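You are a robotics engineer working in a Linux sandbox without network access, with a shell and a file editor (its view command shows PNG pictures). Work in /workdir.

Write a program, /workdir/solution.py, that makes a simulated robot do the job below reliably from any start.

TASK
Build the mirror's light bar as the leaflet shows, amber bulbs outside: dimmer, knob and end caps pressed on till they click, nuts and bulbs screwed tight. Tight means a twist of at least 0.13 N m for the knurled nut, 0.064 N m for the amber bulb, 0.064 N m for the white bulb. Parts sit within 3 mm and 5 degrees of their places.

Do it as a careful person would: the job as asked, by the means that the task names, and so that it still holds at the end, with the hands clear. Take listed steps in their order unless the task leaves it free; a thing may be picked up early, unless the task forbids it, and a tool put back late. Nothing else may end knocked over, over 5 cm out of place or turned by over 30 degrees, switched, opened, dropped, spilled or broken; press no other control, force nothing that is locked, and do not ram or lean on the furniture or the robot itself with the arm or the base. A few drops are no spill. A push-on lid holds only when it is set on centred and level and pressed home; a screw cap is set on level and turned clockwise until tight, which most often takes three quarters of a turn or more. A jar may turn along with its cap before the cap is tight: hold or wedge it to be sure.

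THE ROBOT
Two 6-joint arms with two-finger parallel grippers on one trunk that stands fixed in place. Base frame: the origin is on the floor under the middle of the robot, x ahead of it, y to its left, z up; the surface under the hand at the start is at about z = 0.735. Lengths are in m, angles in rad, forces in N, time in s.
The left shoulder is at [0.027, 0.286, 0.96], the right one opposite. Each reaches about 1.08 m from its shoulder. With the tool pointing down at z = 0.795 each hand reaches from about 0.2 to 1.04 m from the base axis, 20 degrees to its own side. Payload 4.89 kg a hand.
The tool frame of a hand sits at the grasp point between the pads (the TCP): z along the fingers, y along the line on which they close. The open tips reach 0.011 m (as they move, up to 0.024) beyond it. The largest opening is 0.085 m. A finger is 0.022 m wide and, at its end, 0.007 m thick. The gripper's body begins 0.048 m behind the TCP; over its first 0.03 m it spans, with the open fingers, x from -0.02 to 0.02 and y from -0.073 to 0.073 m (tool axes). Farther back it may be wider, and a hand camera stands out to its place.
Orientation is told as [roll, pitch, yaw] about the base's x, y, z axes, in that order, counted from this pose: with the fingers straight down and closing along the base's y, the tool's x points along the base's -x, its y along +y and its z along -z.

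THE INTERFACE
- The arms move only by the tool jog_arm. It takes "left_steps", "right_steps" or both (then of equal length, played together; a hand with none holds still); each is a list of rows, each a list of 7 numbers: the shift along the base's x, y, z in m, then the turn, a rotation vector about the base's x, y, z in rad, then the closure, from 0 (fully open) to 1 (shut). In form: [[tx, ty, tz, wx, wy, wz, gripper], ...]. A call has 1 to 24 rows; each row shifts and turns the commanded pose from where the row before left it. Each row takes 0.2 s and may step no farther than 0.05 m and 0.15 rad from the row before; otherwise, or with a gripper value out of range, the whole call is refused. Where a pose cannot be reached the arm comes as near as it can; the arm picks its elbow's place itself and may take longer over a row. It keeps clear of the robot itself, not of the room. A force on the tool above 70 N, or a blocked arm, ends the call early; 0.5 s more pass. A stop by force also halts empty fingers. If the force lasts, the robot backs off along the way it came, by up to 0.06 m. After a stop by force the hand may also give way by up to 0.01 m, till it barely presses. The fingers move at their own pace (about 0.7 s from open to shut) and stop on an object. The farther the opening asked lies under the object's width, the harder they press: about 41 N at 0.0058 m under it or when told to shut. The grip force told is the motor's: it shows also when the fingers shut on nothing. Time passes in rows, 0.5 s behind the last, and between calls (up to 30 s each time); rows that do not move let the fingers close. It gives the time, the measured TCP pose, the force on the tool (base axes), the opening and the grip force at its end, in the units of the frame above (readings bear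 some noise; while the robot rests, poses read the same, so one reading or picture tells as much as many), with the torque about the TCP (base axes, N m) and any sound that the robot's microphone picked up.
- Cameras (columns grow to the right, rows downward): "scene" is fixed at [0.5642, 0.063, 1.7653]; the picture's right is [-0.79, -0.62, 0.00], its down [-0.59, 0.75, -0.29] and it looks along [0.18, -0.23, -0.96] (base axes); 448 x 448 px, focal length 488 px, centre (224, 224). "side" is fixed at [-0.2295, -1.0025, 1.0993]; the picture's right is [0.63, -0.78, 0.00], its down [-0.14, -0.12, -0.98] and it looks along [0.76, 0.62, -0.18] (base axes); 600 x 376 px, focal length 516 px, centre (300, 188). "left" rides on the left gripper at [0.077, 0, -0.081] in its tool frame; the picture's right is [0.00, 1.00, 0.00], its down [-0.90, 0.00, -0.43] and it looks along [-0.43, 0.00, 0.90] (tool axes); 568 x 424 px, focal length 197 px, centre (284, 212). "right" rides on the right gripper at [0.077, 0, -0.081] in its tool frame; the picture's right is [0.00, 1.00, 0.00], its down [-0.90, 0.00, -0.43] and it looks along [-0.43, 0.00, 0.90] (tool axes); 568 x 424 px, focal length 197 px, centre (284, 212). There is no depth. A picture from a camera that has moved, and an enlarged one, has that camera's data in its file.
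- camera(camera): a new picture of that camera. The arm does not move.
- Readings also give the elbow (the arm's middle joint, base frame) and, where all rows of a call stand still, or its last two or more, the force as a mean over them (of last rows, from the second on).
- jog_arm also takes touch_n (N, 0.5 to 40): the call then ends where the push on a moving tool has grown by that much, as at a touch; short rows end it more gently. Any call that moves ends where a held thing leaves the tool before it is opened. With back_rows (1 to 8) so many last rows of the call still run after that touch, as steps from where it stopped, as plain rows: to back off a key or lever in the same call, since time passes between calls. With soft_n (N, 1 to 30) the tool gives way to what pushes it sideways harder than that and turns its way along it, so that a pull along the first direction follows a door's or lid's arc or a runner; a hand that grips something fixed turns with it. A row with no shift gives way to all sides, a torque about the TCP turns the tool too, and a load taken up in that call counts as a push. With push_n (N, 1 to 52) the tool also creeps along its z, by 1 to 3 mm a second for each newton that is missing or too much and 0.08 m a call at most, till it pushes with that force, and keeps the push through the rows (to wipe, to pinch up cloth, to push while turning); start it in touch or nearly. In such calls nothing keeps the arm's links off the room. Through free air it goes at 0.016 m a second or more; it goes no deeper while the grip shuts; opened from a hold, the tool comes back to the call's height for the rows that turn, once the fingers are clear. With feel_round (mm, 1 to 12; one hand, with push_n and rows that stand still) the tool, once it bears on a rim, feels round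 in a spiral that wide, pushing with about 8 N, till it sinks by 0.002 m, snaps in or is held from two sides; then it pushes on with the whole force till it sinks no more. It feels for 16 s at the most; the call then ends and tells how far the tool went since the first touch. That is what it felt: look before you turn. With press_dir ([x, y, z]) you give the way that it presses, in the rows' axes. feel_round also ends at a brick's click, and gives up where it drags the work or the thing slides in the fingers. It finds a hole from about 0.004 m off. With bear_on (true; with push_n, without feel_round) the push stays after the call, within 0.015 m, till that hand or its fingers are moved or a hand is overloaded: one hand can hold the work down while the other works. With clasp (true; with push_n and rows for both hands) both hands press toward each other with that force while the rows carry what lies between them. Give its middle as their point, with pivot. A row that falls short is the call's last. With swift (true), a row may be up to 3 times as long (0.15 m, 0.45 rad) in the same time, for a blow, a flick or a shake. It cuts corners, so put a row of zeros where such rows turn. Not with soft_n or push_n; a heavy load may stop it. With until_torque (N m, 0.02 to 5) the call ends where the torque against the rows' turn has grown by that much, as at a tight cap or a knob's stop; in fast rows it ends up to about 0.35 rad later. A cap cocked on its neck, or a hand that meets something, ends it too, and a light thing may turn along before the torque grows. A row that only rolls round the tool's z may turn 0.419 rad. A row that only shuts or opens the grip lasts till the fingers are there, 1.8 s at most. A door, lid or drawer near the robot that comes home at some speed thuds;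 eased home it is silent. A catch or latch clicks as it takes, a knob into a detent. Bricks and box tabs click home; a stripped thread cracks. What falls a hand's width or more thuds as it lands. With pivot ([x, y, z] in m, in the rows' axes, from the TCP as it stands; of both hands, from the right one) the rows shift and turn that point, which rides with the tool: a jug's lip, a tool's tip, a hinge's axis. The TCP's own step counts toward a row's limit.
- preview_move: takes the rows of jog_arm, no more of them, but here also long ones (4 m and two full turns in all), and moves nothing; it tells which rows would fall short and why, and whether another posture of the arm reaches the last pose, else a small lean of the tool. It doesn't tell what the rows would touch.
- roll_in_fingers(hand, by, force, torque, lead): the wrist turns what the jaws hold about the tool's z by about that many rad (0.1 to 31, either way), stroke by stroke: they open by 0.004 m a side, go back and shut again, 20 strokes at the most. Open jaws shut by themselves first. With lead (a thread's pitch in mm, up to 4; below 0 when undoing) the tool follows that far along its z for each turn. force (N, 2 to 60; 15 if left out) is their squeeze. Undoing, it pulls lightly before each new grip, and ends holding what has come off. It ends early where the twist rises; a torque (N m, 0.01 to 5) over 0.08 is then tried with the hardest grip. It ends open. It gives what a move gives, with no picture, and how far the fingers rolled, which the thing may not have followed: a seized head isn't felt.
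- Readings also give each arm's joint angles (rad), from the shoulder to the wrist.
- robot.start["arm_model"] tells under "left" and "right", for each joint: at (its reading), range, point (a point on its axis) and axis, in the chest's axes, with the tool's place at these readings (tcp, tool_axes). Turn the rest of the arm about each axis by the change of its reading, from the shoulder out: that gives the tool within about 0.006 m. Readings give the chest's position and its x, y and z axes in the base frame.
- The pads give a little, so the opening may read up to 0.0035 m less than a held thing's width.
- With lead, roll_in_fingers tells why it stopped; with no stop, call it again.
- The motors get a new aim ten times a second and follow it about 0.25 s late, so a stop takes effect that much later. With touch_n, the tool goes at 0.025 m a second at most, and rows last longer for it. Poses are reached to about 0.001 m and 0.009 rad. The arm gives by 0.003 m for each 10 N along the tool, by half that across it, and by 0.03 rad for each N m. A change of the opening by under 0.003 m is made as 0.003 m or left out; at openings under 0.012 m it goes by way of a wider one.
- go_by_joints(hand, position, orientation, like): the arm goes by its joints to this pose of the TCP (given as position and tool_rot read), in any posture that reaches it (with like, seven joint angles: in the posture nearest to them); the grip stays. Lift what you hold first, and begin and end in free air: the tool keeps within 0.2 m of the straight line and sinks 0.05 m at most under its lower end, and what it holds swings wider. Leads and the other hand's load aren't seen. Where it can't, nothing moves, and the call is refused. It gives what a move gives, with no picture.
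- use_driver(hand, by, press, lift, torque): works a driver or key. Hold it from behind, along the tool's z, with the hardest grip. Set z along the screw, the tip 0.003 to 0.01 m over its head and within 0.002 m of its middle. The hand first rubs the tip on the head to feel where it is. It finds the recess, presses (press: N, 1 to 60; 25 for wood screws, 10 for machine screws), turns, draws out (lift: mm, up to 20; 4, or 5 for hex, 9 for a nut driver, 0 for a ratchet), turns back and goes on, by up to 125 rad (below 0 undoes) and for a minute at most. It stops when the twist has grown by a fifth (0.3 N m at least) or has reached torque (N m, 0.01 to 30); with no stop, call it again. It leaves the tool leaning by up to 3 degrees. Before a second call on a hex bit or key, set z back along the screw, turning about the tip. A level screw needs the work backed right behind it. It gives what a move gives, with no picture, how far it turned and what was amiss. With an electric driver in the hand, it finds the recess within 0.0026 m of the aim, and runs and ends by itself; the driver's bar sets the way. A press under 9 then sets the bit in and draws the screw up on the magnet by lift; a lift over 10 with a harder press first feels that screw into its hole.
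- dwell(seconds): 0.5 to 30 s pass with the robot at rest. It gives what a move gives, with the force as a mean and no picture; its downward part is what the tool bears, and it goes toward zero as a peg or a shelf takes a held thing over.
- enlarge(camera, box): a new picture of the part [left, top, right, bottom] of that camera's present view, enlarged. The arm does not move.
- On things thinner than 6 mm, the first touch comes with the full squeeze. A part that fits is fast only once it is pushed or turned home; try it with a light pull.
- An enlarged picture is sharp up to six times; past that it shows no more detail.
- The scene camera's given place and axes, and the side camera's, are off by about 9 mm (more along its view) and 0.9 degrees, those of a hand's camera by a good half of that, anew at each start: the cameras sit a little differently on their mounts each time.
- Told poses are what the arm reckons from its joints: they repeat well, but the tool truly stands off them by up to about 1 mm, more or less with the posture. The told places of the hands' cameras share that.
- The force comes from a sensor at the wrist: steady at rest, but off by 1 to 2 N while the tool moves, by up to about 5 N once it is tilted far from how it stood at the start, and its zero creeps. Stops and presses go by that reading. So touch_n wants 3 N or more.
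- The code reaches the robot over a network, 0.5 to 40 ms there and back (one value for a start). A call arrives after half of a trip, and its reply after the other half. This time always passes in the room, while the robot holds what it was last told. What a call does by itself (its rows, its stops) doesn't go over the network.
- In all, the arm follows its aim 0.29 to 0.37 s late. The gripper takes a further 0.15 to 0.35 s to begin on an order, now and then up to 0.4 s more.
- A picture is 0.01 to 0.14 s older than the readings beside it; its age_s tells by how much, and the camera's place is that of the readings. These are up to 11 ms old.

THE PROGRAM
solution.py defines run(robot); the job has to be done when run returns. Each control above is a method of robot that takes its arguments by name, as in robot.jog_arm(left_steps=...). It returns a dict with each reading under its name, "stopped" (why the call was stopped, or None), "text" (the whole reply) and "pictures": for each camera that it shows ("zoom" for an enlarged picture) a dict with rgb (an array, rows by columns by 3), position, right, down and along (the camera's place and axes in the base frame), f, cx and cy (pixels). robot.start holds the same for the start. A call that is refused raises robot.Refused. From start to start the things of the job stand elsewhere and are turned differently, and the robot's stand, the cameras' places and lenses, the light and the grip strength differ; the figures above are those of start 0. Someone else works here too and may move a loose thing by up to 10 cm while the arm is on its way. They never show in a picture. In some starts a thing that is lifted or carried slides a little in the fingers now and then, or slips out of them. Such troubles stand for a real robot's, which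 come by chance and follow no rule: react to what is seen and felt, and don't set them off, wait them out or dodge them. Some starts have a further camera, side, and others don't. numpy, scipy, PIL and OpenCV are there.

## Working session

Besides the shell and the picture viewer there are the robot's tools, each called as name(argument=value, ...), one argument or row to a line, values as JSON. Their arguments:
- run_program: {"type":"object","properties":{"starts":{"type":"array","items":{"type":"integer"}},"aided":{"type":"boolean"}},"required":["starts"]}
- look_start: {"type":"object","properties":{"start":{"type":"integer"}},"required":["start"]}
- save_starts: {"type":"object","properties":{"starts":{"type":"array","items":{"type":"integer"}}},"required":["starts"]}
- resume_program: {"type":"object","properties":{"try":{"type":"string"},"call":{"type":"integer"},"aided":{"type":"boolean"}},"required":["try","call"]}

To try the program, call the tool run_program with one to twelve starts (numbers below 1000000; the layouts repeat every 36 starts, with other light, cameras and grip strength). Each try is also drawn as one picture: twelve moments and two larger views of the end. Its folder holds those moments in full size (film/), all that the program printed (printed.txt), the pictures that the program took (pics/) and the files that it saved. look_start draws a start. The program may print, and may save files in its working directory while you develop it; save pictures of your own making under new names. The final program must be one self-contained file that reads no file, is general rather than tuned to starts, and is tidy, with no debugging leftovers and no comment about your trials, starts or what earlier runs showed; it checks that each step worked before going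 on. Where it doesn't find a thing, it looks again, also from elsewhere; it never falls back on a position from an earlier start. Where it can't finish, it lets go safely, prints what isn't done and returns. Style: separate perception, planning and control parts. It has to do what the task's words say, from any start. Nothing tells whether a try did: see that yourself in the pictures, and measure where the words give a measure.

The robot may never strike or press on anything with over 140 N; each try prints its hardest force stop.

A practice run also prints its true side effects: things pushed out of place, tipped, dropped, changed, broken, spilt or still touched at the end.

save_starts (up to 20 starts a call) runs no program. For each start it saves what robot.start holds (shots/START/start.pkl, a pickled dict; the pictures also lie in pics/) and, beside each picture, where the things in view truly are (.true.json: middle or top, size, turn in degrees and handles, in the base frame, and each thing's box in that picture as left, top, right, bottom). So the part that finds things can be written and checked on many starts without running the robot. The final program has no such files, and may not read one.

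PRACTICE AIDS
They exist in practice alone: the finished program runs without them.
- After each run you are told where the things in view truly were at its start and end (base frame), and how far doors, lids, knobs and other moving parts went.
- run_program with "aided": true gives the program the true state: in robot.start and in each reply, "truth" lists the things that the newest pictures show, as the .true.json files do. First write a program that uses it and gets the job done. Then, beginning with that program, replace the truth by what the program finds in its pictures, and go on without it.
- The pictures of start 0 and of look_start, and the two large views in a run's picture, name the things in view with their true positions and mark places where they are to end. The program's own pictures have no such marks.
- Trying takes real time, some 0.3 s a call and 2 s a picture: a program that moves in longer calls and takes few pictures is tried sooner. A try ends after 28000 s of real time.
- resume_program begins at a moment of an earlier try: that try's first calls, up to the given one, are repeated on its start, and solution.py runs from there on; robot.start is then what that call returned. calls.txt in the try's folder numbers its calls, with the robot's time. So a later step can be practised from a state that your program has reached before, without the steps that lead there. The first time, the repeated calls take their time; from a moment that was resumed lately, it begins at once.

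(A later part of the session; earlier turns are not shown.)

```bash
cd /workdir && cat src/80_fitter.py src/90_main.py
```

```text
class Fitter:
    """Carries out the planned moves."""

    def __init__(self, hands, scene, lookout):
        self.hands, self.scene, self.lookout = hands, scene, lookout
        self.arms = {name: hand.arm for name, hand in hands.items()}

    def carry_out(self, move):
        """Gives whether the move filled its seat. It is left undone if a closer look calls for another plan."""
        hand, thing = self.hands[move.hand], move.thing
        planned = thing.pose
        hand.set_opening(move.opening)
        self.lookout.confirm(hand, thing, planned @ move.grasp)
        if gap(planned, thing.pose) > 0.003 or np.linalg.norm(turn_vector(thing.pose @ inverse(planned))) > 0.15:
            return False
        self.reach_for(hand, move, self.lookout.space())
        if move.pulled:
            self.pull(hand, move)
            return False
        hand.grip(move)
        self.scene.loose.remove(thing)
        if move.seat:
            self.fit(hand, move)
        else:
            hand.rise(HOVER)
            self.set_down(hand, move.goal)
        return bool(move.seat)

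    def reach_for(self, hand, move, space):
        """Bring the open fingers down around a part."""
        tool = move.thing.pose @ move.grasp
        hand.travel(shifted(tool, (0.025 if move.pulled else HOVER) * way_out(tool)), space)
        if hand.feel_to(tool) and gap(hand.tool, tool) > 0.002:
            raise Setback(f"something keeps the fingers from the {move.thing.kind}")

    def pull(self, hand, move):
        stop = hand.line(move.goal @ move.grasp, 0.005, touch_n=20)
        hand.rise(0.025)
        move.thing.pose = move.goal
        if stop:
            raise Setback(f"the {move.thing.kind} is stuck on the bench")

    def set_down(self, hand, goal):
        move, tool = hand.move, goal @ inverse(hand.held)
        hand.travel(shifted(tool, HOVER * UP), self.lookout.space())
        self.lookout.follow_held(hand, hand.look())
        tool = goal @ inverse(hand.held)
        hand.line(shifted(tool, 0.015 * UP))
        hand.feel_to(shifted(tool, -0.004 * UP))
        if hand.tool[2, 3] - tool[2, 3] > 0.007:
            raise Setback(f"the place for the {move.thing.kind} is taken")
        self.scene.loose.append(replace(move.thing, pose=goal))
        hand.release(move.width + 0.007)
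        hand.rise(HOVER)

    def fit(self, hand, move):
        """Bring the gripped part home on its seat, let go, and check it."""
        seat, fitting = move.seat, move.seat.fitting
        on_rail = inverse(self.scene.rail) @ move.goal
        hand.link.clicked = False
        if seat.carries(self.scene.rail, move.thing):
            hand.push(fitting.force)
        elif not any(self.insert(hand, seat, on_rail) for _ in range(3)):
            raise Setback(f"{seat} does not go on")
        if fitting.clicks and not hand.link.clicked:
            self.press_on_top(hand, Thing(seat.kind, self.scene.rail @ on_rail))
        if fitting.lead:
            hand = self.screw(hand, seat)
        hand.release(max(move.width + 0.007, hand.asked))
        hand.rise(HOVER)
        self.lookout.check_seat(hand, seat, on_rail)

    def insert(self, hand, seat, on_rail):
        """Lift the held part, sight its seat and lower it onto that. Gives whether the seat has caught it."""
        fitting, link = seat.fitting, hand.link
        clear = COVER_HEIGHT if seat.kind == "cap" else fitting.entry
        aside = 0.002 * outward(self.scene.rail, seat) * (seat.kind == "cap")  # clear of the cover's end

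        def tool_at(height):
            """The tool's pose when the part is so many mm above its seat."""
            return shifted(self.scene.rail @ on_rail @ inverse(hand.held), height * MM * UP)

        def caught():
            return link.clicked or hand.tool[2, 3] < tool_at(fitting.caught)[2, 3]

        hand.rise(HOVER)
        self.lookout.sight_seat(hand, seat, tool_at(clear + 12))
        hand.travel(shifted(tool_at(clear + 12), aside), self.lookout.space())
        self.lookout.follow_held(hand, hand.look())
        hand.line(shifted(tool_at(clear + 5), aside))
        if seat.kind == "cap":
            hand.feel_to(shifted(tool_at(fitting.entry + 6), aside))
            hand.line(tool_at(fitting.entry + 4))
        link.clicked = False
        hand.feel_to(tool_at(fitting.thread - 3))
        if fitting.clicks or not caught():
            hand.push(fitting.force)
        if not caught():
            hand.push(fitting.force, feel_round=3 if fitting.clicks else 5)
            hand.push(fitting.force)
        return caught()

    def press_on_top(self, hand, part):
        """Press a part home with the finger tips, where a push by the grip has not made it click."""
        opening, top = 0.014, apply(part.pose, part.shape.solids[0].points)[:, 2].max()
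        hand.release(hand.move.width + 0.007)
        tool = pose(np.r_[hand.tool[:2, 3], top + finger_reach(opening)], hand.tool[:3, :3])
        hand.line(shifted(tool, 0.014 * UP))
        hand.set_opening(opening)
        hand.feel_to(shifted(tool, -0.003 * UP))
        hand.push(42)
        hand.rise(0.01)

    def screw(self, hand, seat):
        """Screw a part tight, with a new grip if the hand is not on its axis. Gives the hand that did it."""
        tool, part = hand.tool, Thing(seat.kind, shifted(self.scene.rail @ seat.pose, seat.fitting.thread * MM * UP))
        if angle_between(tool[:3, 2], -UP) > 2 * DEG or np.hypot(*hand.held[:2, 3]) > 0.0015:
            hand.release(hand.move.width + 0.007)
            hand.rise(HOVER)
            move = screwing_grip(self.arms, self.lookout.space(), part)
            space = Space(self.scene.heights(added=[part]))
            if move.hand != hand.name:
                hand.park(space)
            hand = self.hands[move.hand]
            hand.set_opening(move.opening)
            self.reach_for(hand, move, space)
            hand.grip(move)
        hand.screw(seat.fitting)
        return hand

    def clear_hands(self):
        """Put down what a hand still holds, and take both hands out of the way."""
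        for hand in self.hands.values():
            if hand.move:
                hand.rise(HOVER)
                self.put_away(hand)
            elif hand.tool[2, 3] < TABLE + 0.16:
                hand.release(hand.opening + 0.01)
                hand.rise(HOVER)

    def put_away(self, hand):
        move = replace(hand.move, grasp=inverse(hand.held))
        planner = Planner(self.arms, self.scene, move.thing)
        spots = planner.spots(hand.tool[:2, 3])
        for up in (next_ups(move.thing)[-1], next_ups(move.thing)[0]):
            for found in planner.to_bench([move], up, spots):
                return self.set_down(hand, found.goal)
        raise Setback(f"there is no place to put down the {move.thing.kind}")


# ======================================================================================================================
# THE JOB
# ======================================================================================================================

MOST_SETBACKS = 8
MOST_MOVES = 30


class Job:
    def __init__(self, robot):
        link = Link(robot)
        self.hands, self.scene = {name: Hand(link, name) for name in HANDS}, Scene()
        self.lookout = Lookout(self.hands, self.scene)
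        self.fitter = Fitter(self.hands, self.scene, self.lookout)
        self.open_seats = [seat for step in LEAFLET for seat in step]
        self.in_doubt = True

    def advance(self, seats, setbacks):
        """Make one move toward filling some seats."""
        if self.in_doubt:
            self.fitter.clear_hands()
            self.lookout.survey([seat.kind for seat in self.open_seats], seats)
        self.in_doubt = True
        move = next_move(self.fitter.arms, self.scene, seats, setbacks)
        if move is None:
            raise Setback(f"no way is found to bring {seats[0]}")
        if self.fitter.carry_out(move):
            self.open_seats.remove(move.seat)
        self.in_doubt = False

    def do_step(self, step):
        """Fill the seats of one of the leaflet's steps. Gives whether that worked."""
        setbacks = 0
        for _ in range(MOST_MOVES):
            seats = [seat for seat in step if seat in self.open_seats]
            if not seats or setbacks > MOST_SETBACKS:
                break
            try:
                self.advance(seats, setbacks)
            except Setback as setback:
                print(f"Setback: {setback}.")
                setbacks += 1
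        return not any(seat in self.open_seats for seat in step)

    def finish(self):
        try:
            self.fitter.clear_hands()
            for hand in self.hands.values():
                hand.park(self.lookout.space())
        except Setback as setback:
            print(f"Setback: {setback}.")


def run(robot):
    job = Job(robot)
    all(job.do_step(step) for step in LEAFLET)
    job.finish()
    print("Not done: " + ", ".join(map(str, job.open_seats)) + "." if job.open_seats else "The light bar is built.")
```

```bash
cd /workdir && cat src/00_base.py src/11_kit.py src/40_arm.py src/42_space.py
```

```text
"""Build the mirror's light bar with two arms.

The file has four parts: the kit's geometry, perception, planning and control; the job's steps come last.
Lengths are in metres, angles in radians, poses are 4 x 4 matrices in the robot's base frame.
"""
import copy
import itertools
import re
from collections import Counter
from dataclasses import dataclass, field, replace
from functools import cached_property, lru_cache

import cv2
import numpy as np
from scipy.ndimage import binary_fill_holes, grey_opening
from scipy.optimize import least_squares
from scipy.spatial import ConvexHull
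from scipy.spatial.transform import Rotation

MM = 0.001
DEG = np.pi / 180
TABLE = 0.735
EX, EY, UP = np.eye(3)
DOWN = np.diag([-1.0, 1.0, -1.0])
HANDS = ("right", "left")


class Setback(Exception):
    """A step did not work, but may be tried again."""


def unit(v):
    v = np.asarray(v, float)
    return v / np.maximum(np.linalg.norm(v, axis=-1, keepdims=True), 1e-12)


def turn(vector):
    return Rotation.from_rotvec(vector).as_matrix()


def turn_vector(matrix):
    return Rotation.from_matrix(matrix[:3, :3]).as_rotvec()


def pose(position=(0, 0, 0), axes=None):
    T = np.eye(4)
    T[:3, 3] = position
    if axes is not None:
        T[:3, :3] = axes
    return T


def nudge(x):
    """The pose of a shift x[:3] and a turn x[3:6]."""
    return pose(x[:3], turn(x[3:6]))


def inverse(T):
    return pose(-T[:3, :3].T @ T[:3, 3], T[:3, :3].T)


def apply(T, points):
    """Points moved by a pose; with a stack of poses, one set of points for each."""
    return np.asarray(points) @ T[..., :3, :3].swapaxes(-1, -2) + (T[:3, 3] if T.ndim == 2 else T[..., None, :3, 3])


def shifted(T, shift):
    """A pose, or a stack of poses, moved without turning."""
    T = np.array(T)
    T[..., :3, 3] += shift
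    return T


def slid(T, x):
    """A pose shifted by x[:3] and turned about the vertical by x[3]."""
    return pose(T[:3, 3] + x[:3], turn(UP * x[3]) @ T[:3, :3])


def heading(vector):
    return np.arctan2(vector[1], vector[0])


def angle_between(a, b):
    return np.arccos(np.clip(unit(a) @ unit(b), -1, 1))


def gap(A, B):
    """Distance between the origins of two poses."""
    return np.linalg.norm(A[:3, 3] - B[:3, 3])


def ramp(value, low, high):
    return np.clip((value - low) / (high - low), 0, 1)


# The rail's frame: x along it, z up from its underside. The kit's sizes are in mm.
SOCKETS = (-142.5, -47.5, 47.5, 142.5)
STUDS = (-95.0, 95.0)
CAP_PLACES = (-197.5, 197.5)
BASE_TOP, COVER_HEIGHT, SOCKET_TOP = 15.0, 26.0, 70.0
COVER_TOP = BASE_TOP + COVER_HEIGHT
RACK_HOLES = (-120.0, -40.0, 40.0, 120.0)
RACK_TOP = 25.0
GLOBE, BULB_TIP = 22.0, 60.0
BULB_LEAN = 16.4 * DEG


def rail_shape():
    solids, bores = [Solid(block((-207, 207), (-30, 30), (0, BASE_TOP), 0.5), PALE)], []
    for x in SOCKETS:
        solids.append(Solid(lathe([(13.5, BASE_TOP), (13.5, 66), (11.5, SOCKET_TOP)], x, count=28), PALE))
        bores.append(Bore(solids[-1], [circle(8.5, SOCKET_TOP, x), circle(7.5, 65, x)], YELLOW))
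    solids += [Solid(lathe([(2.5, BASE_TOP), (2.5, 52)], x, count=8), PLAIN) for x in STUDS]
    solids += [Solid(lathe([(1.75, BASE_TOP), (1.75, 21.8), (0.8, 23)], x, count=12)) for x in (-13, 13)]
    solids += [Solid(lathe([(3, BASE_TOP), (3, 24.7), (1.8, 26)], x, y, 12)) for x in CAP_PLACES for y in (-17, 17)]
    solids += [Solid(rod((side * 45, y, BASE_TOP + 1), (side * 128, y, BASE_TOP + 1), 1))
               for side in (-1, 1) for y in (-19, 19)]
    return Shape(solids, bores)


def cover_shape():
    body = Solid(block((-188, 188), (-29, 29), (0, COVER_HEIGHT), 0.3), PLAIN)
    holes = [(x, 14.4) for x in SOCKETS] + [(x, 3.6) for x in STUDS] + [(0, 4.3)]
    return Shape([body], [Bore(body, [circle(r, COVER_HEIGHT, x), circle(r, COVER_HEIGHT - 3, x)]) for x, r in holes])


def rack_shape():
    body = Solid(block((-150, 150), (-22.5, 22.5), (0, RACK_TOP), 0.3), PLAIN)
    return Shape([body], [Bore(body, [circle(6.7, RACK_TOP, x)]) for x in RACK_HOLES])


def rosette_shape():
    body = Solid(lathe([(23, 0), (23, 6.8), (20, 9.3), (14.6, 10)]), YELLOW)
    return Shape([body], [Bore(body, [circle(14.6, 10), circle(14.6, 0)], BLUISH)])


def bulb_shape(tone):
    """The origin is the globe's middle; the screw base points along -z."""
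    globe = [(GLOBE * np.cos(a), GLOBE * np.sin(a)) for a in np.linspace(-35, 89, 12) * DEG]
    neck = [(18, -12.7), (14, -20.5), (11.2, -29), (10, -39)]
    return Shape([Solid(lathe(globe, count=28), tone)]
                 + [Solid(lathe(neck[i:i + 2], count=20), PALE) for i in range(3)]
                 + [Solid(lathe([(7, -39), (7, 5 - BULB_TIP), (2.5, -BULB_TIP)], count=16), PLAIN)])


SHAPES = {
    "rail": rail_shape(),
    "cover": cover_shape(),
    "rack": rack_shape(),
    "dimmer": Shape([Solid(block((-22, 22), (-15, 15), (0, 18), 0.7)),
                     Solid(lathe([(3, 18), (3, 39), (2, 40)], count=12), PALE)]),
    "nut": Shape([Solid(lathe([(9.4, 0), (9.4, 12), (8, 14.5), (5, 16.2), (0.5, 16.8)]), YELLOW)]),
    "knob": Shape([Solid(lathe([(12, 0), (12, 14.5), (10.5, 16)]))]),
    "cap": Shape([Solid(block((-29, 29), (-8.5, 8.5), (0, 28), 1.5))]),
    "rosette": rosette_shape(),
    "sleeve": Shape([Solid(lathe([(17.5, 0), (17.5, 22)]))]),
    "amber bulb": bulb_shape(YELLOW),
    "white bulb": bulb_shape(PALE),
}

FULL_OPENING = 0.085


def finger_reach(opening):
    """How far the finger tips stand beyond the TCP."""
    return np.sqrt(0.0575 ** 2 - (0.037 - (FULL_OPENING - opening) / 2) ** 2) - 0.033


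def gripper_pieces(opening):
    """Convex point sets in the tool's frame: the two pads, the fingers' links, the body, the camera and the wrist."""
    w, tip = opening / 2 / MM, finger_reach(opening) / MM

    def prism(outline, half, side=1):
        return np.array([(x, side * y, z) for y, z in outline for x in (-half, half)]) * MM

    knuckle = (57 + 0.24 * w, -66 - 0.5 * w)
    pad = [(w, tip), (w + 7, tip), (w + 12, tip - 37.5), (w, tip - 37.5)]
    link = [(w + 3, tip - 37.5), (w + 12, tip - 36), (w + 31, tip - 47), (knuckle[0] + 5, knuckle[1] - 5), (20, -90)]
    lever = [(w + 2, tip - 44), (w + 13, tip - 44), (20, -82), (7, -74)]
    return ([prism(pad, 11, side) for side in (-1, 1)]
            + [prism(link, 14, side) for side in (-1, 1)] + [prism(lever, 19.5, side) for side in (-1, 1)]
            + [block((-20, 20), (-22, 22), (-95, -62)),
               block((-57, -20), (-18, 18), (-112, -73)),
               block((30, 104), (-8, 8), (-130, -100)),
               block((63, 105), (-17, 17), (-122, -82)),
               lathe([(30, -72), (39, -90), (40, -190)], count=16)])


@lru_cache(maxsize=None)
def gripper_skin(opening):
    pieces = gripper_pieces(opening)
    return np.vstack([skin(points, spacing * MM) for points, spacing in zip(pieces, [5] * 2 + [10] * 4 + [14] * 5)])


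# ======================================================================================================================
# PLANNING
# ======================================================================================================================

def tool_axes(yaw, tilt=0.0):
    """The tool's axes when it points down, turned by yaw, then tilted about its closing line (camera up: positive)."""
    return turn(UP * yaw) @ DOWN @ turn(EY * tilt)


class Arm:
    """Kinematics of one arm in its usual posture (elbow up). The left arm is the mirror image of the right one."""

    def __init__(self, start, hand):
        model = start["arm_model"][hand]
        self.mirror = np.array([1.0, 1.0 if hand == "right" else -1.0, 1.0])
        base, shoulder, _, elbow, wrist, bend, flange = np.array(model["point"])
        across, tcp = unit(model["axis"][1]), np.array(model["tcp"])
        self.base = base + start["chest position"]
        self.upper, self.fore = (np.linalg.norm(np.cross(b - a, across)) for a, b in ((shoulder, elbow), (elbow, wrist)))
        self.offset = abs((bend - base) @ across)
        self.link = abs((flange - bend) @ unit(model["axis"][5]))
        self.tool = abs((tcp - bend) @ unit(model["tool_axes"][2]))
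        self.limits = np.delete(np.array(model["range"]), 2, 0) + np.array([[0.15, -0.1]] * 5 + [[0.08, -0.08]])
        self.limits[4] = 0.4, np.pi - 0.4

    def wrist(self, tools):
        """For tool poses of any leading shape: the wrist's centre, the base's angle and the axes of the wrist's links."""
        z = tools[..., :3, 2] * self.mirror
        centre = (tools[..., :3, 3] - self.base) * self.mirror - self.tool * z
        swing = np.arctan2(centre[..., 1], centre[..., 0]) - np.arcsin(
            np.minimum(self.offset / np.hypot(centre[..., 0], centre[..., 1]), 1))
        across = np.stack([-np.sin(swing), np.cos(swing), 0 * swing], -1)
        return centre, swing, across, unit(np.cross(z, across))

    def wrist_skin(self, tools):
        """Points on the underside of the wrist's links."""
        centre, _, across, link = self.wrist(tools)
        middles = np.stack([centre - a * self.link * link - b * self.offset * across
                            for a, b in ((0, 0), (0.5, 0), (1, 0), (1, 0.5), (1, 1))], -2)
        around = 0.055 * unit(np.vstack([circle(1, 0, count=4), circle(1, -1, count=4), -UP]))
        return ((self.base + self.mirror * middles)[..., None, :] + around).reshape(*tools.shape[:-2], -1, 3)

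    def solve(self, tools):
        """Joint angles for tool poses of any leading shape; NaN where a pose is out of reach."""
        x, z = tools[..., :3, 0] * self.mirror, tools[..., :3, 2] * self.mirror
        centre, swing, across, link = self.wrist(tools)
        with np.errstate(invalid="ignore"):
            ahead = np.cross(across, UP)
            wrist = centre - self.link * link
            out, high = np.sum(wrist * ahead, -1), wrist[..., 2]
            elbow = np.arccos((out ** 2 + high ** 2 - self.upper ** 2 - self.fore ** 2) / (2 * self.upper * self.fore))
            lift = np.arctan2(out, high) - np.arctan2(self.fore * np.sin(elbow), self.upper + self.fore * np.cos(elbow))
            dip = np.arctan2(-link[..., 2], np.sum(link * ahead, -1))
            spin = np.arctan2(-np.sum(x * np.cross(z, link), -1), -np.sum(x * link, -1))
            joints = np.stack([swing, lift, elbow, lift + elbow - dip, np.arccos(np.sum(z * across, -1)), spin], -1)
            inside = np.all((joints >= self.limits[:, 0]) & (joints <= self.limits[:, 1]), -1)
        return np.where(inside[..., None], joints, np.nan)

    def reaches(self, tools):
        return np.isfinite(self.solve(tools)[..., 0])

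    def forward(self, joints):
        """The tool's pose at some joint angles."""
        swing, lift, elbow, wrist, bend, spin = joints
        ahead = np.array([np.cos(swing), np.sin(swing), 0])
        across = np.cross(UP, ahead)
        at_elbow = self.upper * (np.sin(lift) * ahead + np.cos(lift) * UP)
        at_wrist = at_elbow + self.fore * (np.sin(lift + elbow) * ahead + np.cos(lift + elbow) * UP)
        dip = lift + elbow - wrist
        link = np.cos(dip) * ahead - np.sin(dip) * UP
        centre = at_wrist + self.offset * across + self.link * link
        z = np.cos(bend) * across + np.sin(bend) * np.cross(across, link)
        x = -np.cos(spin) * link - np.sin(spin) * np.cross(z, link)
        x, z = x * self.mirror, z * self.mirror
        return pose(self.base + self.mirror * centre + self.tool * z, np.c_[x, np.cross(z, x), z])

    def sweep(self, start, goal, pace=1.0):
        """Tool poses along the straight way in joint space, at most `pace` times a row's step apart."""
        count = 2
        while True:
            shares = np.linspace(0, 1, count + 1)[1:, None]
            tools = [self.forward(q) for q in np.vstack([start, start + shares * (goal - start)])]
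            worst = max(max(gap(a, b) / 0.045, np.linalg.norm(turn_vector(b @ inverse(a))) / 0.14)
                        for a, b in zip(tools, tools[1:]))
            if worst <= pace:
                return tools[1:]
            count = int(count * worst / pace) + 1


class Space:
    """How far any point is from the bench and from what stands on it, given a map of heights."""
    LEVELS = np.r_[np.arange(0, 48, 2), np.arange(48, 80, 4), np.arange(80, 140, 10), np.arange(140, 361, 20)] * MM

    def __init__(self, heights):
        self.heights = heights
        layers = [np.full(BENCH.shape, 0.3, np.float32)]
        for level, rise in zip(self.LEVELS, np.diff(self.LEVELS, prepend=-0.002)):
            beside = cv2.distanceTransform((heights <= max(level - rise / 2, 0)).astype(np.uint8), cv2.DIST_L2, 5)
            layers.append(np.minimum((beside - 0.5) * BENCH.cell, layers[-1] + rise, dtype=np.float32))
        self.layers = np.stack(layers[1:], -1)

    def distance(self, points, bench_weight=1.0):
        """The distance from the bench itself counts `bench_weight` times: it is known best."""
        z = points[..., 2] - TABLE
        level = np.interp(z, self.LEVELS, np.arange(len(self.LEVELS)))
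        below = np.minimum(level.astype(int), len(self.LEVELS) - 2)
        i, j = BENCH.index(points)
        low, high = self.layers[i, j, below], self.layers[i, j, below + 1]
        return np.minimum(low + (level - below) * (high - low) + np.maximum(z - self.LEVELS[-1], 0), bench_weight * z)

    def clearance(self, arm, tools, body, bench_weight=1.0):
        """For a stack of tool poses, the least distance of the wrist and of a body (points in the tool's frame)."""
        parts = np.array_split(tools, len(tools) // 200 + 1)
        return np.concatenate([self.distance(np.concatenate([apply(part, body), arm.wrist_skin(part)], 1),
                                             bench_weight).min(1) for part in parts])


def raised(arm, tool, height):
    """A tool pose lifted to a height, and drawn toward the arm's base as far as its reach needs."""
    inward = unit((arm.base - tool[:3, 3]) * (1, 1, 0))
    for drawn in np.arange(0, 0.3, 0.01):
        lifted = shifted(tool, UP * max(height - tool[2, 3], 0) + drawn * inward)
        if arm.reaches(lifted):
            return lifted
    return tool


def plan_route(arm, space, joints, goal, body):
    """Tool poses along the lowest clear way from some joint angles to a goal; a pose comes twice at each corner."""
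    start, end = arm.forward(joints), arm.solve(goal)
    if np.isnan(end[0]):
        raise Setback("a place is out of reach")
    ends = space.clearance(arm, np.array([start, goal]), body)
    routes = []
    for height in min(start[2, 3], goal[2, 3]) + np.array([0, 0.03, 0.06, 0.09, 0.13, 0.18, 0.25, 0.33]):
        corners = [arm.solve(raised(arm, tool, height)) for tool in (start, goal) if tool[2, 3] < height - 0.005]
        corners = [joints] + [q for q in corners if np.isfinite(q[0])] + [end]
        route = [tool for a, b in zip(corners, corners[1:]) for tool in arm.sweep(a, b) + [arm.forward(b)]]
        fine = np.array([tool for a, b in zip(corners, corners[1:]) for tool in arm.sweep(a, b, 0.3)])
        wanted = np.minimum.reduce([np.full(len(fine), 0.022)] + [
            near - 0.003 + 0.3 * np.linalg.norm(fine[:, :2, 3] - tool[:2, 3], axis=1)
            for near, tool in zip(ends, (start, goal))])
        routes.append(((space.clearance(arm, fine, body) - wanted).min(), route))
        if routes[-1][0] >= 0:
            return route
    spare, route = max(routes, key=lambda r: r[0])
    if spare < -0.015:
        raise Setback("no clear way leads there")
    return route


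def viewpoint(arm, space, target, choices, distance):
    """The first clear tool pose in reach, with one of the given axes, whose camera has the target in free view."""
    line = np.array([-np.sin(0.27), 0, np.cos(0.27)])
    inward = unit((arm.base - target) * (1, 1, 0))
    tools = np.array([pose(target + share * distance * inward - axes @ (CAMERA_ON_TOOL[:3, 3] + distance * line), axes)
                      for share in (0, 0.15, 0.3, 0.45, 0.6) for axes in choices])
    seen = np.array([apply(inverse(tool @ CAMERA_ON_TOOL), target) for tool in tools])
    across, down = seen[:, 0] / seen[:, 2], seen[:, 1] / seen[:, 2]
    tools = tools[arm.reaches(tools) & (np.abs(across) < 0.7) & (down > -0.65) & (down < 0.15)]
    tools = tools[space.clearance(arm, tools, gripper_skin(FULL_OPENING)) > 0.015] if len(tools) else tools
    return tools[0] if len(tools) else None


def vantage(arm, space, tool, body, screens, targets):
    """A clear pose a little away from a tool pose, whose camera sees some points past the solids that ride on the tool."""
    x, y, z = tool[:3, :3].T
    shifts = lattice((0, -25, -50, -75, 25), (0, -50, 50, -100, 100), (0, -35, -70, -110)) @ np.array([x, y, z])
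    shifts = np.vstack([shifts + up * UP for up in (0, 0.025, 0.06)])
    tools = np.array([shifted(tool, shift) for shift in shifts])
    in_tool = (targets - tools[:, None, :3, 3]) @ tool[:3, :3]
    in_camera = apply(inverse(CAMERA_ON_TOOL), in_tool.reshape(-1, 3))
    across, down = (in_camera[:, :2] / np.maximum(in_camera[:, 2:], 1e-3)).T
    seen = (np.abs(across) < 0.88) & (down > -0.8) & (down < 0.48)
    for solid in screens:
        seen &= solid.entry(CAMERA_ON_TOOL[:3, 3], in_tool.reshape(-1, 3), 0.003) > 1
    sight = unit(apply(tools, CAMERA_ON_TOOL[None, :3, 3]) - targets)
    along = targets + np.array([0.006, 0.012, 0.02, 0.03, 0.045, 0.065, 0.09])[:, None, None, None] * sight
    open_above = np.all(along[..., 2] > TABLE + space.heights[BENCH.index(along)], 0)
    seen = seen.reshape(len(tools), -1)
    costs = np.linalg.norm(shifts, axis=1) / 0.15 - 3 * seen.mean(1) - 2 * (seen & open_above).mean(1)
    usable = arm.reaches(tools) & (space.clearance(arm, tools, body) > 0.012)
    if not usable.any():
        raise Setback("there is no place to look from")
    return tools[usable][costs[usable].argmin()]
```

```bash
cd /workdir && cat src/60_hand.py src/70_lookout.py src/28_scene.py
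```

```text
# ======================================================================================================================
# CONTROL
# ======================================================================================================================

WIDE_BOX = [95, 36, 473, 318]
SQUEEZE = 0.008  # how far under a part's width the fingers are asked to go
GIVE = 0.0003  # how far the arm yields for each newton
TOUCH = 4.0


class Link:
    """The robot, with its newest readings and what is known of its cameras' mounts."""

    def __init__(self, robot):
        self.robot, self.reply = robot, robot.start
        self.mounts = {name: CAMERA_ON_TOOL for name in HANDS}
        self.clicked = False

    def move(self, control, **arguments):
        """Work a control. Gives the reason for an early stop, or None."""
        try:
            self.reply = getattr(self.robot, control)(**arguments)
        except self.robot.Refused as refusal:
            raise Setback(f"the robot refused {control}: {refusal}") from None
        for sound in re.findall("snap|click|pop", str(self.reply.get("heard"))):
            self.clicked = sound != "pop"
        return self.reply["stopped"]


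class Hand:
    """One arm with its gripper and its camera. `move` is the move under way while it holds a part at the pose `held`."""

    def __init__(self, link, name):
        self.link, self.name = link, name
        self.arm = Arm(link.robot.start, name)
        self.side = 1 if name == "left" else -1
        self.asked = FULL_OPENING
        self.move = self.held = None

    def reading(self, what):
        return np.array(self.link.reply[f"{self.name}_{what}"], float)

    @property
    def tool(self):
        return pose(self.reading("position"), Rotation.from_euler("xyz", self.reading("tool_rot")).as_matrix() @ DOWN)

    @property
    def opening(self):
        return float(self.reading("opening"))

    @property
    def body(self):
        """Points on the gripper and on its load, in the tool's frame."""
        load = apply(self.held, self.move.thing.shape.skin) if self.move else np.zeros((0, 3))
        return np.vstack([gripper_skin(round(self.opening, 3)), load])

    @property
    def screens(self):
        """The solids that may stand between the camera and what it is to see, in the tool's frame."""
        load = self.move.thing.shape.at(self.held) if self.move else []
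        return [Solid(points) for points in gripper_pieces(self.opening)[:7]] + load

    def check_hold(self):
        if self.move and not -0.0045 < self.opening - self.move.width < 0.004:
            kind, self.move = self.move.thing.kind, None
            raise Setback(f"the {kind} is not between the fingers")

    def jog(self, tools, **options):
        """Pass through tool poses, a row for each. Gives the reason for an early stop, or None."""
        path, closure = [self.tool, *tools], float(np.clip(1 - self.asked / FULL_OPENING, 0, 1))
        rows = [[*map(float, b[:3, 3] - a[:3, 3]), *map(float, turn_vector(b @ inverse(a))), closure]
                for a, b in zip(path, path[1:])]
        for first in range(0, len(rows), 24):
            stop = self.link.move("jog_arm", **{f"{self.name}_steps": rows[first:first + 24]}, **options)
            self.check_hold()
            if stop:
                return stop
        return None

    def stay(self, rows, **options):
        return self.jog([self.tool] * rows, **options)

    def line(self, goal, step=0.015, **options):
        start = self.tool
        shift, twist = goal[:3, 3] - start[:3, 3], turn_vector(goal @ inverse(start))
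        count = int(max(np.linalg.norm(shift) / step, np.linalg.norm(twist) / 0.1)) + 1
        return self.jog([pose(start[:3, 3] + share * shift, turn(share * twist) @ start[:3, :3])
                         for share in np.r_[np.linspace(0, 1, count + 1)[1:], 1]], **options)

    def rise(self, height):
        """Go up, as far as the arm reaches, without brushing what is between the fingers."""
        way = UP if self.move else way_out(self.tool)
        goals = [shifted(self.tool, share * height * way) for share in (1, 0.8, 0.6, 0.4)]
        self.line(next((goal for goal in goals if self.arm.reaches(goal)), goals[-1]))

    def travel(self, goal, space):
        route = plan_route(self.arm, space, np.delete(self.reading("joint angles"), 2), goal, self.body)
        if stop := self.jog(route + [goal]):
            raise Setback(f"the {self.name} arm was stopped on its way: {stop}")

    def park(self, space):
        place = pose((0.42, self.side * 0.57, 1.08), DOWN)
        if gap(self.tool, place) > 0.03:
            self.travel(place, space)

    def feel_to(self, goal):
        """Go straight to a pose, but stop at a touch. Gives whether there was one."""
        return bool(self.line(goal, 0.005, touch_n=TOUCH))

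    def push(self, force, **options):
        """Push down till a force is reached, then ease off."""
        for _ in range(3):
            self.stay(8, push_n=force, press_dir=[0, 0, -1], **options)
            if options or self.reading("wrist_force")[2] > force - 3:
                break
        for _ in range(3):
            if (left := self.reading("wrist_force")[2]) > TOUCH:
                self.line(shifted(self.tool, left * GIVE * UP))

    def set_opening(self, opening):
        opening = min(opening, FULL_OPENING)
        if opening != self.asked:
            self.asked = opening
            self.stay(2)

    def grip(self, move):
        held = inverse(self.tool) @ move.thing.pose
        self.set_opening(move.width - SQUEEZE)
        self.move, self.held = move, held
        self.check_hold()

    def release(self, opening):
        self.move = None
        self.set_opening(opening)

    def screw(self, fitting):
        """Turn what the fingers hold till it is tight. They end open."""
        self.move = None
        for _ in range(5):
            stop = self.link.move("roll_in_fingers", hand=self.name, by=25, force=20, torque=fitting.torque, lead=fitting.lead)
            self.asked = self.opening
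            if "torque asked" in str(stop):
                return
        raise Setback("a thread does not come tight")

    def look(self, box=WIDE_BOX):
        picture = self.link.robot.enlarge(camera=self.name, box=box)["pictures"]["zoom"]
        return View(picture, self.name, self.tool, self.opening, self.link.mounts)


# Where the hands look over the bench from: x, y and the tool's tilt.
STATIONS = {"right": [(0.65, -0.28, 0), (0.65, -0.56, 0), (0.70, -0.80, 0), (0.84, -0.52, -0.15), (0.82, -0.24, -0.15)],
            "left": [(0.65, 0.0, 0), (0.65, 0.28, 0), (0.72, 0.48, 0), (0.84, 0.26, -0.15), (0.80, 0.0, -0.15)]}


class Lookout:
    """Moves the hands' cameras about and keeps the scene up to date."""

    def __init__(self, hands, scene):
        self.hands, self.scene = hands, scene
        self.surveys = 0
        self.calibrated = False

    def space(self, without=()):
        return Space(self.scene.heights(without))

    def look_from(self, hand, tool, space):
        for other in self.hands.values():
            if other is not hand:
                other.park(space)
        hand.travel(tool, space)
        return hand.look()

    def look_at(self, hand, targets, near, space):
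        return self.look_from(hand, vantage(hand.arm, space, near, hand.body, hand.screens, targets), space)

    def wide_views(self, space):
        """Pictures of the whole bench; each survey takes them from other places."""
        shift = np.array([(0, 0, 0), (-0.05, 0.07, -0.02), (0.04, -0.07, 0.02)][self.surveys % 3])
        for name, hand in self.hands.items():
            for x, y, tilt in STATIONS[name]:
                station = pose(shift + (x, y, 1.04), tool_axes(0, tilt))
                yield self.look_from(hand, raised(hand.arm, station, station[2, 3]), space)

    def rail_views(self, rail, space):
        """Closer pictures of the rail, with the cameras turned in several ways."""
        for hand in reversed(self.hands.values()):
            for along, axes in ((0.07, tool_axes(1.5)), (0.1, tool_axes(0)), (0.07, tool_axes(-1.5)),
                                (0.05, turn(-hand.side * 0.4 * EX) @ tool_axes(0, -0.2))):
                tool = viewpoint(hand.arm, space, apply(rail, (hand.side * along, 0, 0.04)), [axes], 0.25)
                if tool is not None:
                    yield self.look_from(hand, tool, space)

    def calibrate(self, views, rail):
        """Find how the cameras sit on the hands, from the rail, the cover and the rack. Gives the rail's pose."""
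        long_parts = [Thing("rail", rail)]
        for name in self.hands:
            own = [view for view in views if view.hand == name]
            long_parts[0].pose = aim_camera(own, long_parts[0].pose)
            calibrate(own, long_parts, (4, 3, 2, 1.5))
        long_parts += filter(None, (find_long_part(views, kind, long_parts[0].solids()) for kind in ("cover", "rack")))
        if calibrate(views, long_parts, (3, 2, 1.5, 1.2)) < 0.6:
            views[0].mounts.update(dict.fromkeys(HANDS, CAMERA_ON_TOOL))
            raise Setback("the cameras' pictures do not agree")
        self.calibrated = True
        return long_parts[0].pose

    def survey(self, wanted, seats):
        """Look over the whole bench for the rail, the wanted parts (a list of kinds) and all that is in the way.

        The parts for some seats are also sought on these seats and, if they are still missing, in any pose anywhere.
        """
        scene, space = self.scene, self.space()
        for hand in self.hands.values():
            hand.set_opening(FULL_OPENING)
        views = list(self.wide_views(space))
        self.surveys += 1
        rail = scene.rail if self.calibrated and self.follow_rail(views) else find_rail(views, scene.rail_shape)
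        if rail is None:
            raise Setback("the rail is not to be seen")
        views += self.rail_views(rail, space)
        scene.rail = rail if self.calibrated else self.calibrate(views, rail)
        self.follow_rail(views)
        scene.loose = []
        for seat in seats:
            seen = find_on_axis(views, seat.kind, rail @ seat.pose, seat.fitting.entry * MM, scene.solids())
            if seen.merit > 0.55 and (purity(views, seen, scene.solids()) or 0) > 0.3:
                scene.loose.append(seen)
        for kind in ["cover"] * ("cover" in scene.lacking(wanted)) + ["rack"]:
            scene.loose += filter(None, [find_long_part(views, kind, scene.solids())])
        scene.loose += find_parts(views, [kind for kind in scene.lacking(wanted) if kind != "cover"], scene.things())
        for kind in scene.lacking([seat.kind for seat in seats if seat.kind != "cover"]):
            scene.loose += filter(None, [find_stray(views, kind, scene.things())])
        scene.clutter, scene.firm = map_bench(views, scene.solids())

    def follow_rail(self, views, screens=()):
        """Refit the rail near its last pose. Gives whether it was found there."""
        scene = self.scene
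        others = [solid for thing in scene.loose for solid in thing.solids()] + list(screens)
        place, fit = fit_on_bench(views, scene.rail_shape, flat(scene.rail[:2, 3], heading(scene.rail[:, 0])),
                                  (4, 2.5, 1.5, 1.2), (0.003, 0.003, 0.0005, 1e-5, 1e-5, 0.015), others)
        if fit.support > 0.6 and fit.count > 50:
            scene.rail = place
        return scene.rail is place

    def looks(self, hand, targets, tool, space):
        """Pictures of some points: first from near a tool pose, then from higher up and from other sides."""
        yield self.look_at(hand, targets, tool, space)
        above = np.r_[targets.mean(0)[:2], max(tool[2, 3], targets[:, 2].max()) + 0.05]
        for yaw in (0, hand.side * 1.5, -hand.side * 1.5):
            yield self.look_at(hand, targets, pose(above, tool_axes(yaw)), space)

    def confirm(self, hand, thing, tool):
        """Look at a loose part from near the place where it is to be gripped, and refit its pose."""
        others = self.scene.solids([thing])
        for view in itertools.islice(self.looks(hand, thing.samples, tool, self.space()), 2):
            if thing.kind == "cover":
                place, fit = fit_on_bench([view], thing.shape, thing.pose, (5, 3, 2, 1.2), others=others)
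                seen = Thing(thing.kind, place, fit.support * (fit.count > 40))
            else:
                seen = right_way_up([view], refit_part([view], thing, others), others)
            if seen.merit > 0.3:
                thing.pose, thing.evidence = seen.pose, seen.evidence
                return
        raise Setback(f"the {thing.kind} is not where it was")

    def sight_seat(self, hand, seat, tool):
        """From near a tool pose over a seat, refit the rail and the part in the hand."""
        targets = np.vstack([circle(12, SOCKET_TOP + 4, x, count=6) for x in SOCKETS if abs(x - seat.x) < 60])
        if seat.kind == "cap":
            targets = np.vstack([targets, lattice((seat.x,), (-28, -17, 17, 28), (BASE_TOP + 2, COVER_TOP))])
        for view in itertools.islice(self.looks(hand, apply(self.scene.rail, targets), tool, self.space()), 3):
            self.follow_held(hand, view)
            if self.follow_rail([view], hand.move.thing.shape.at(view.tool @ hand.held, PLAIN)):
                return
        raise Setback("the rail is not where it was")

    def follow_held(self, hand, view):
        """Take note if the part in a hand has slid. A bulb is free to swivel, so it is always refitted."""
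        thing = hand.move.thing
        held, fit = fit_held(view, thing.kind, hand.held)
        slide = np.linalg.norm(apply(held, thing.shape.points) - apply(hand.held, thing.shape.points), axis=1).max()
        if fit.support > 0.5 and ("bulb" in thing.kind or slide > 0.0025):
            hand.held = held

    def check_seat(self, hand, seat, on_rail):
        """Look whether a part sits at its seat, if need be from several sides, and enter it as built."""
        scene, views = self.scene, []
        part = Thing(seat.kind, scene.rail @ on_rail)
        for view in self.looks(hand, part.samples, hand.tool, Space(scene.heights(added=[part]))):
            views.append(view)
            self.follow_rail(views, part.solids(PLAIN))
            seen = find_on_axis(views, seat.kind, scene.rail @ on_rail, seat.fitting.entry * MM, scene.solids())
            off = (seen.pose - scene.rail @ on_rail)[:3, 3] * (1, 1, 0.45 if "bulb" in seat.kind else 1)
            if seen.merit > 0.55 and np.linalg.norm(off) < 0.003:  # from above, a globe's height shows only roughly
                scene.built.append(Thing(seat.kind, on_rail))
                return
        raise Setback(f"{seat} is not seen in its place")


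def morph(image, operation, size):
    """Open or close a map with a disc of some cells across."""
    return cv2.morphologyEx(image.astype(np.uint8), operation, cv2.getStructuringElement(cv2.MORPH_ELLIPSE, (size, size))) > 0


def map_bench(views, solids):
    """Two maps: the heights of whatever stands on the bench besides some known solids, and where the bench is firm."""
    masks = {view: morph(view.beside(solids), cv2.MORPH_ERODE, 7).astype(np.uint8) for view in views}

    def tally(height, slant=np.inf):
        seen, bare = np.zeros((2, *BENCH.shape), np.float32)
        for view, mask in masks.items():
            pixels, eye = BENCH.pixels(view, TABLE + height), view.camera[:3, 3]
            shown = view.sample(mask, pixels, nearest=True) * (eye[0] - BENCH.xy[..., 0] < slant * (eye[2] - TABLE))
            seen += shown
            bare += shown * view.sample(view.tints["bare"], pixels)
        return seen, bare

    def covered(height):
        seen, bare = tally(height)
        return (seen > 0) & (bare < np.clip(0.3 * seen, 0.7, 1.5))

    def massive(cells):
        return binary_fill_holes(morph(morph(cells, cv2.MORPH_OPEN, 5), cv2.MORPH_CLOSE, 15))

    seen, bare = tally(0, slant=0.8)
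    open_bench = morph(bare > 0.7 * np.maximum(seen, 1), cv2.MORPH_OPEN, 9)
    front = np.where(open_bench.any(0), open_bench.argmax(0), BENCH.shape[0])
    on_bench = np.arange(BENCH.shape[0])[:, None] >= grey_opening(front, size=121, mode="nearest") + 2
    marked = on_bench & covered(0)
    standing, heights = massive(marked), np.zeros(BENCH.shape, np.float32)
    for level in np.array([6, 12, 20, 30, 42, 56, 72, 90, 115, 145, 180]) * MM:
        heights[standing] = level
        standing &= massive(covered(level) & standing)
    return heights, on_bench & ~morph(marked, cv2.MORPH_CLOSE, 25)


class Scene:
    """What is known of the bench: the rail with the parts built on, the loose things and the clutter around them."""

    def __init__(self):
        self.rail = None
        self.built = []
        self.loose = []
        self.clutter = np.full(BENCH.shape, 0.11, np.float32)
        self.firm = np.zeros(BENCH.shape, bool)
        self.overlooked = 0.0  # clutter up to this height is taken for marks and shadows

    @property
    def assembly(self):
        """The rail and the built parts, whose poses are kept in the rail's frame."""
        if self.rail is None:
            return []
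        return [Thing("rail", self.rail)] + [Thing(part.kind, self.rail @ part.pose) for part in self.built]

    @property
    def rail_shape(self):
        """The rail with the built parts. Those that sit with some play only hide it; their edges are not used."""
        solids = list(SHAPES["rail"].solids)
        for part in self.built:
            sunk = shifted(part.pose, -0.004 * UP) if part.kind == "sleeve" else part.pose  # the socket shows inside it
            solids += part.shape.at(sunk, PLAIN if part.kind in ("cover", "rosette", "sleeve") else None)
        return Shape(solids, SHAPES["rail"].bores)

    def things(self, without=()):
        return self.assembly + [thing for thing in self.loose if thing not in without]

    def lacking(self, kinds):
        """Those of a list of kinds that the loose things don't supply."""
        return list((Counter(kinds) - Counter(thing.kind for thing in self.loose)).elements())

    def solids(self, without=()):
        return [solid for thing in self.things(without) for solid in thing.solids()]

    def heights(self, without=(), added=()):
        heights = np.where(self.clutter > self.overlooked, self.clutter, 0)
        for solid in self.solids(without) + [solid for thing in added for solid in thing.solids()]:
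            cells = BENCH.footprint(solid.points)
            tops = np.clip(solid.top(BENCH.xy[cells]), solid.points[:, 2].min(), solid.points[:, 2].max())
            heights[cells] = np.maximum(heights[cells], tops - TABLE)
        return heights
```

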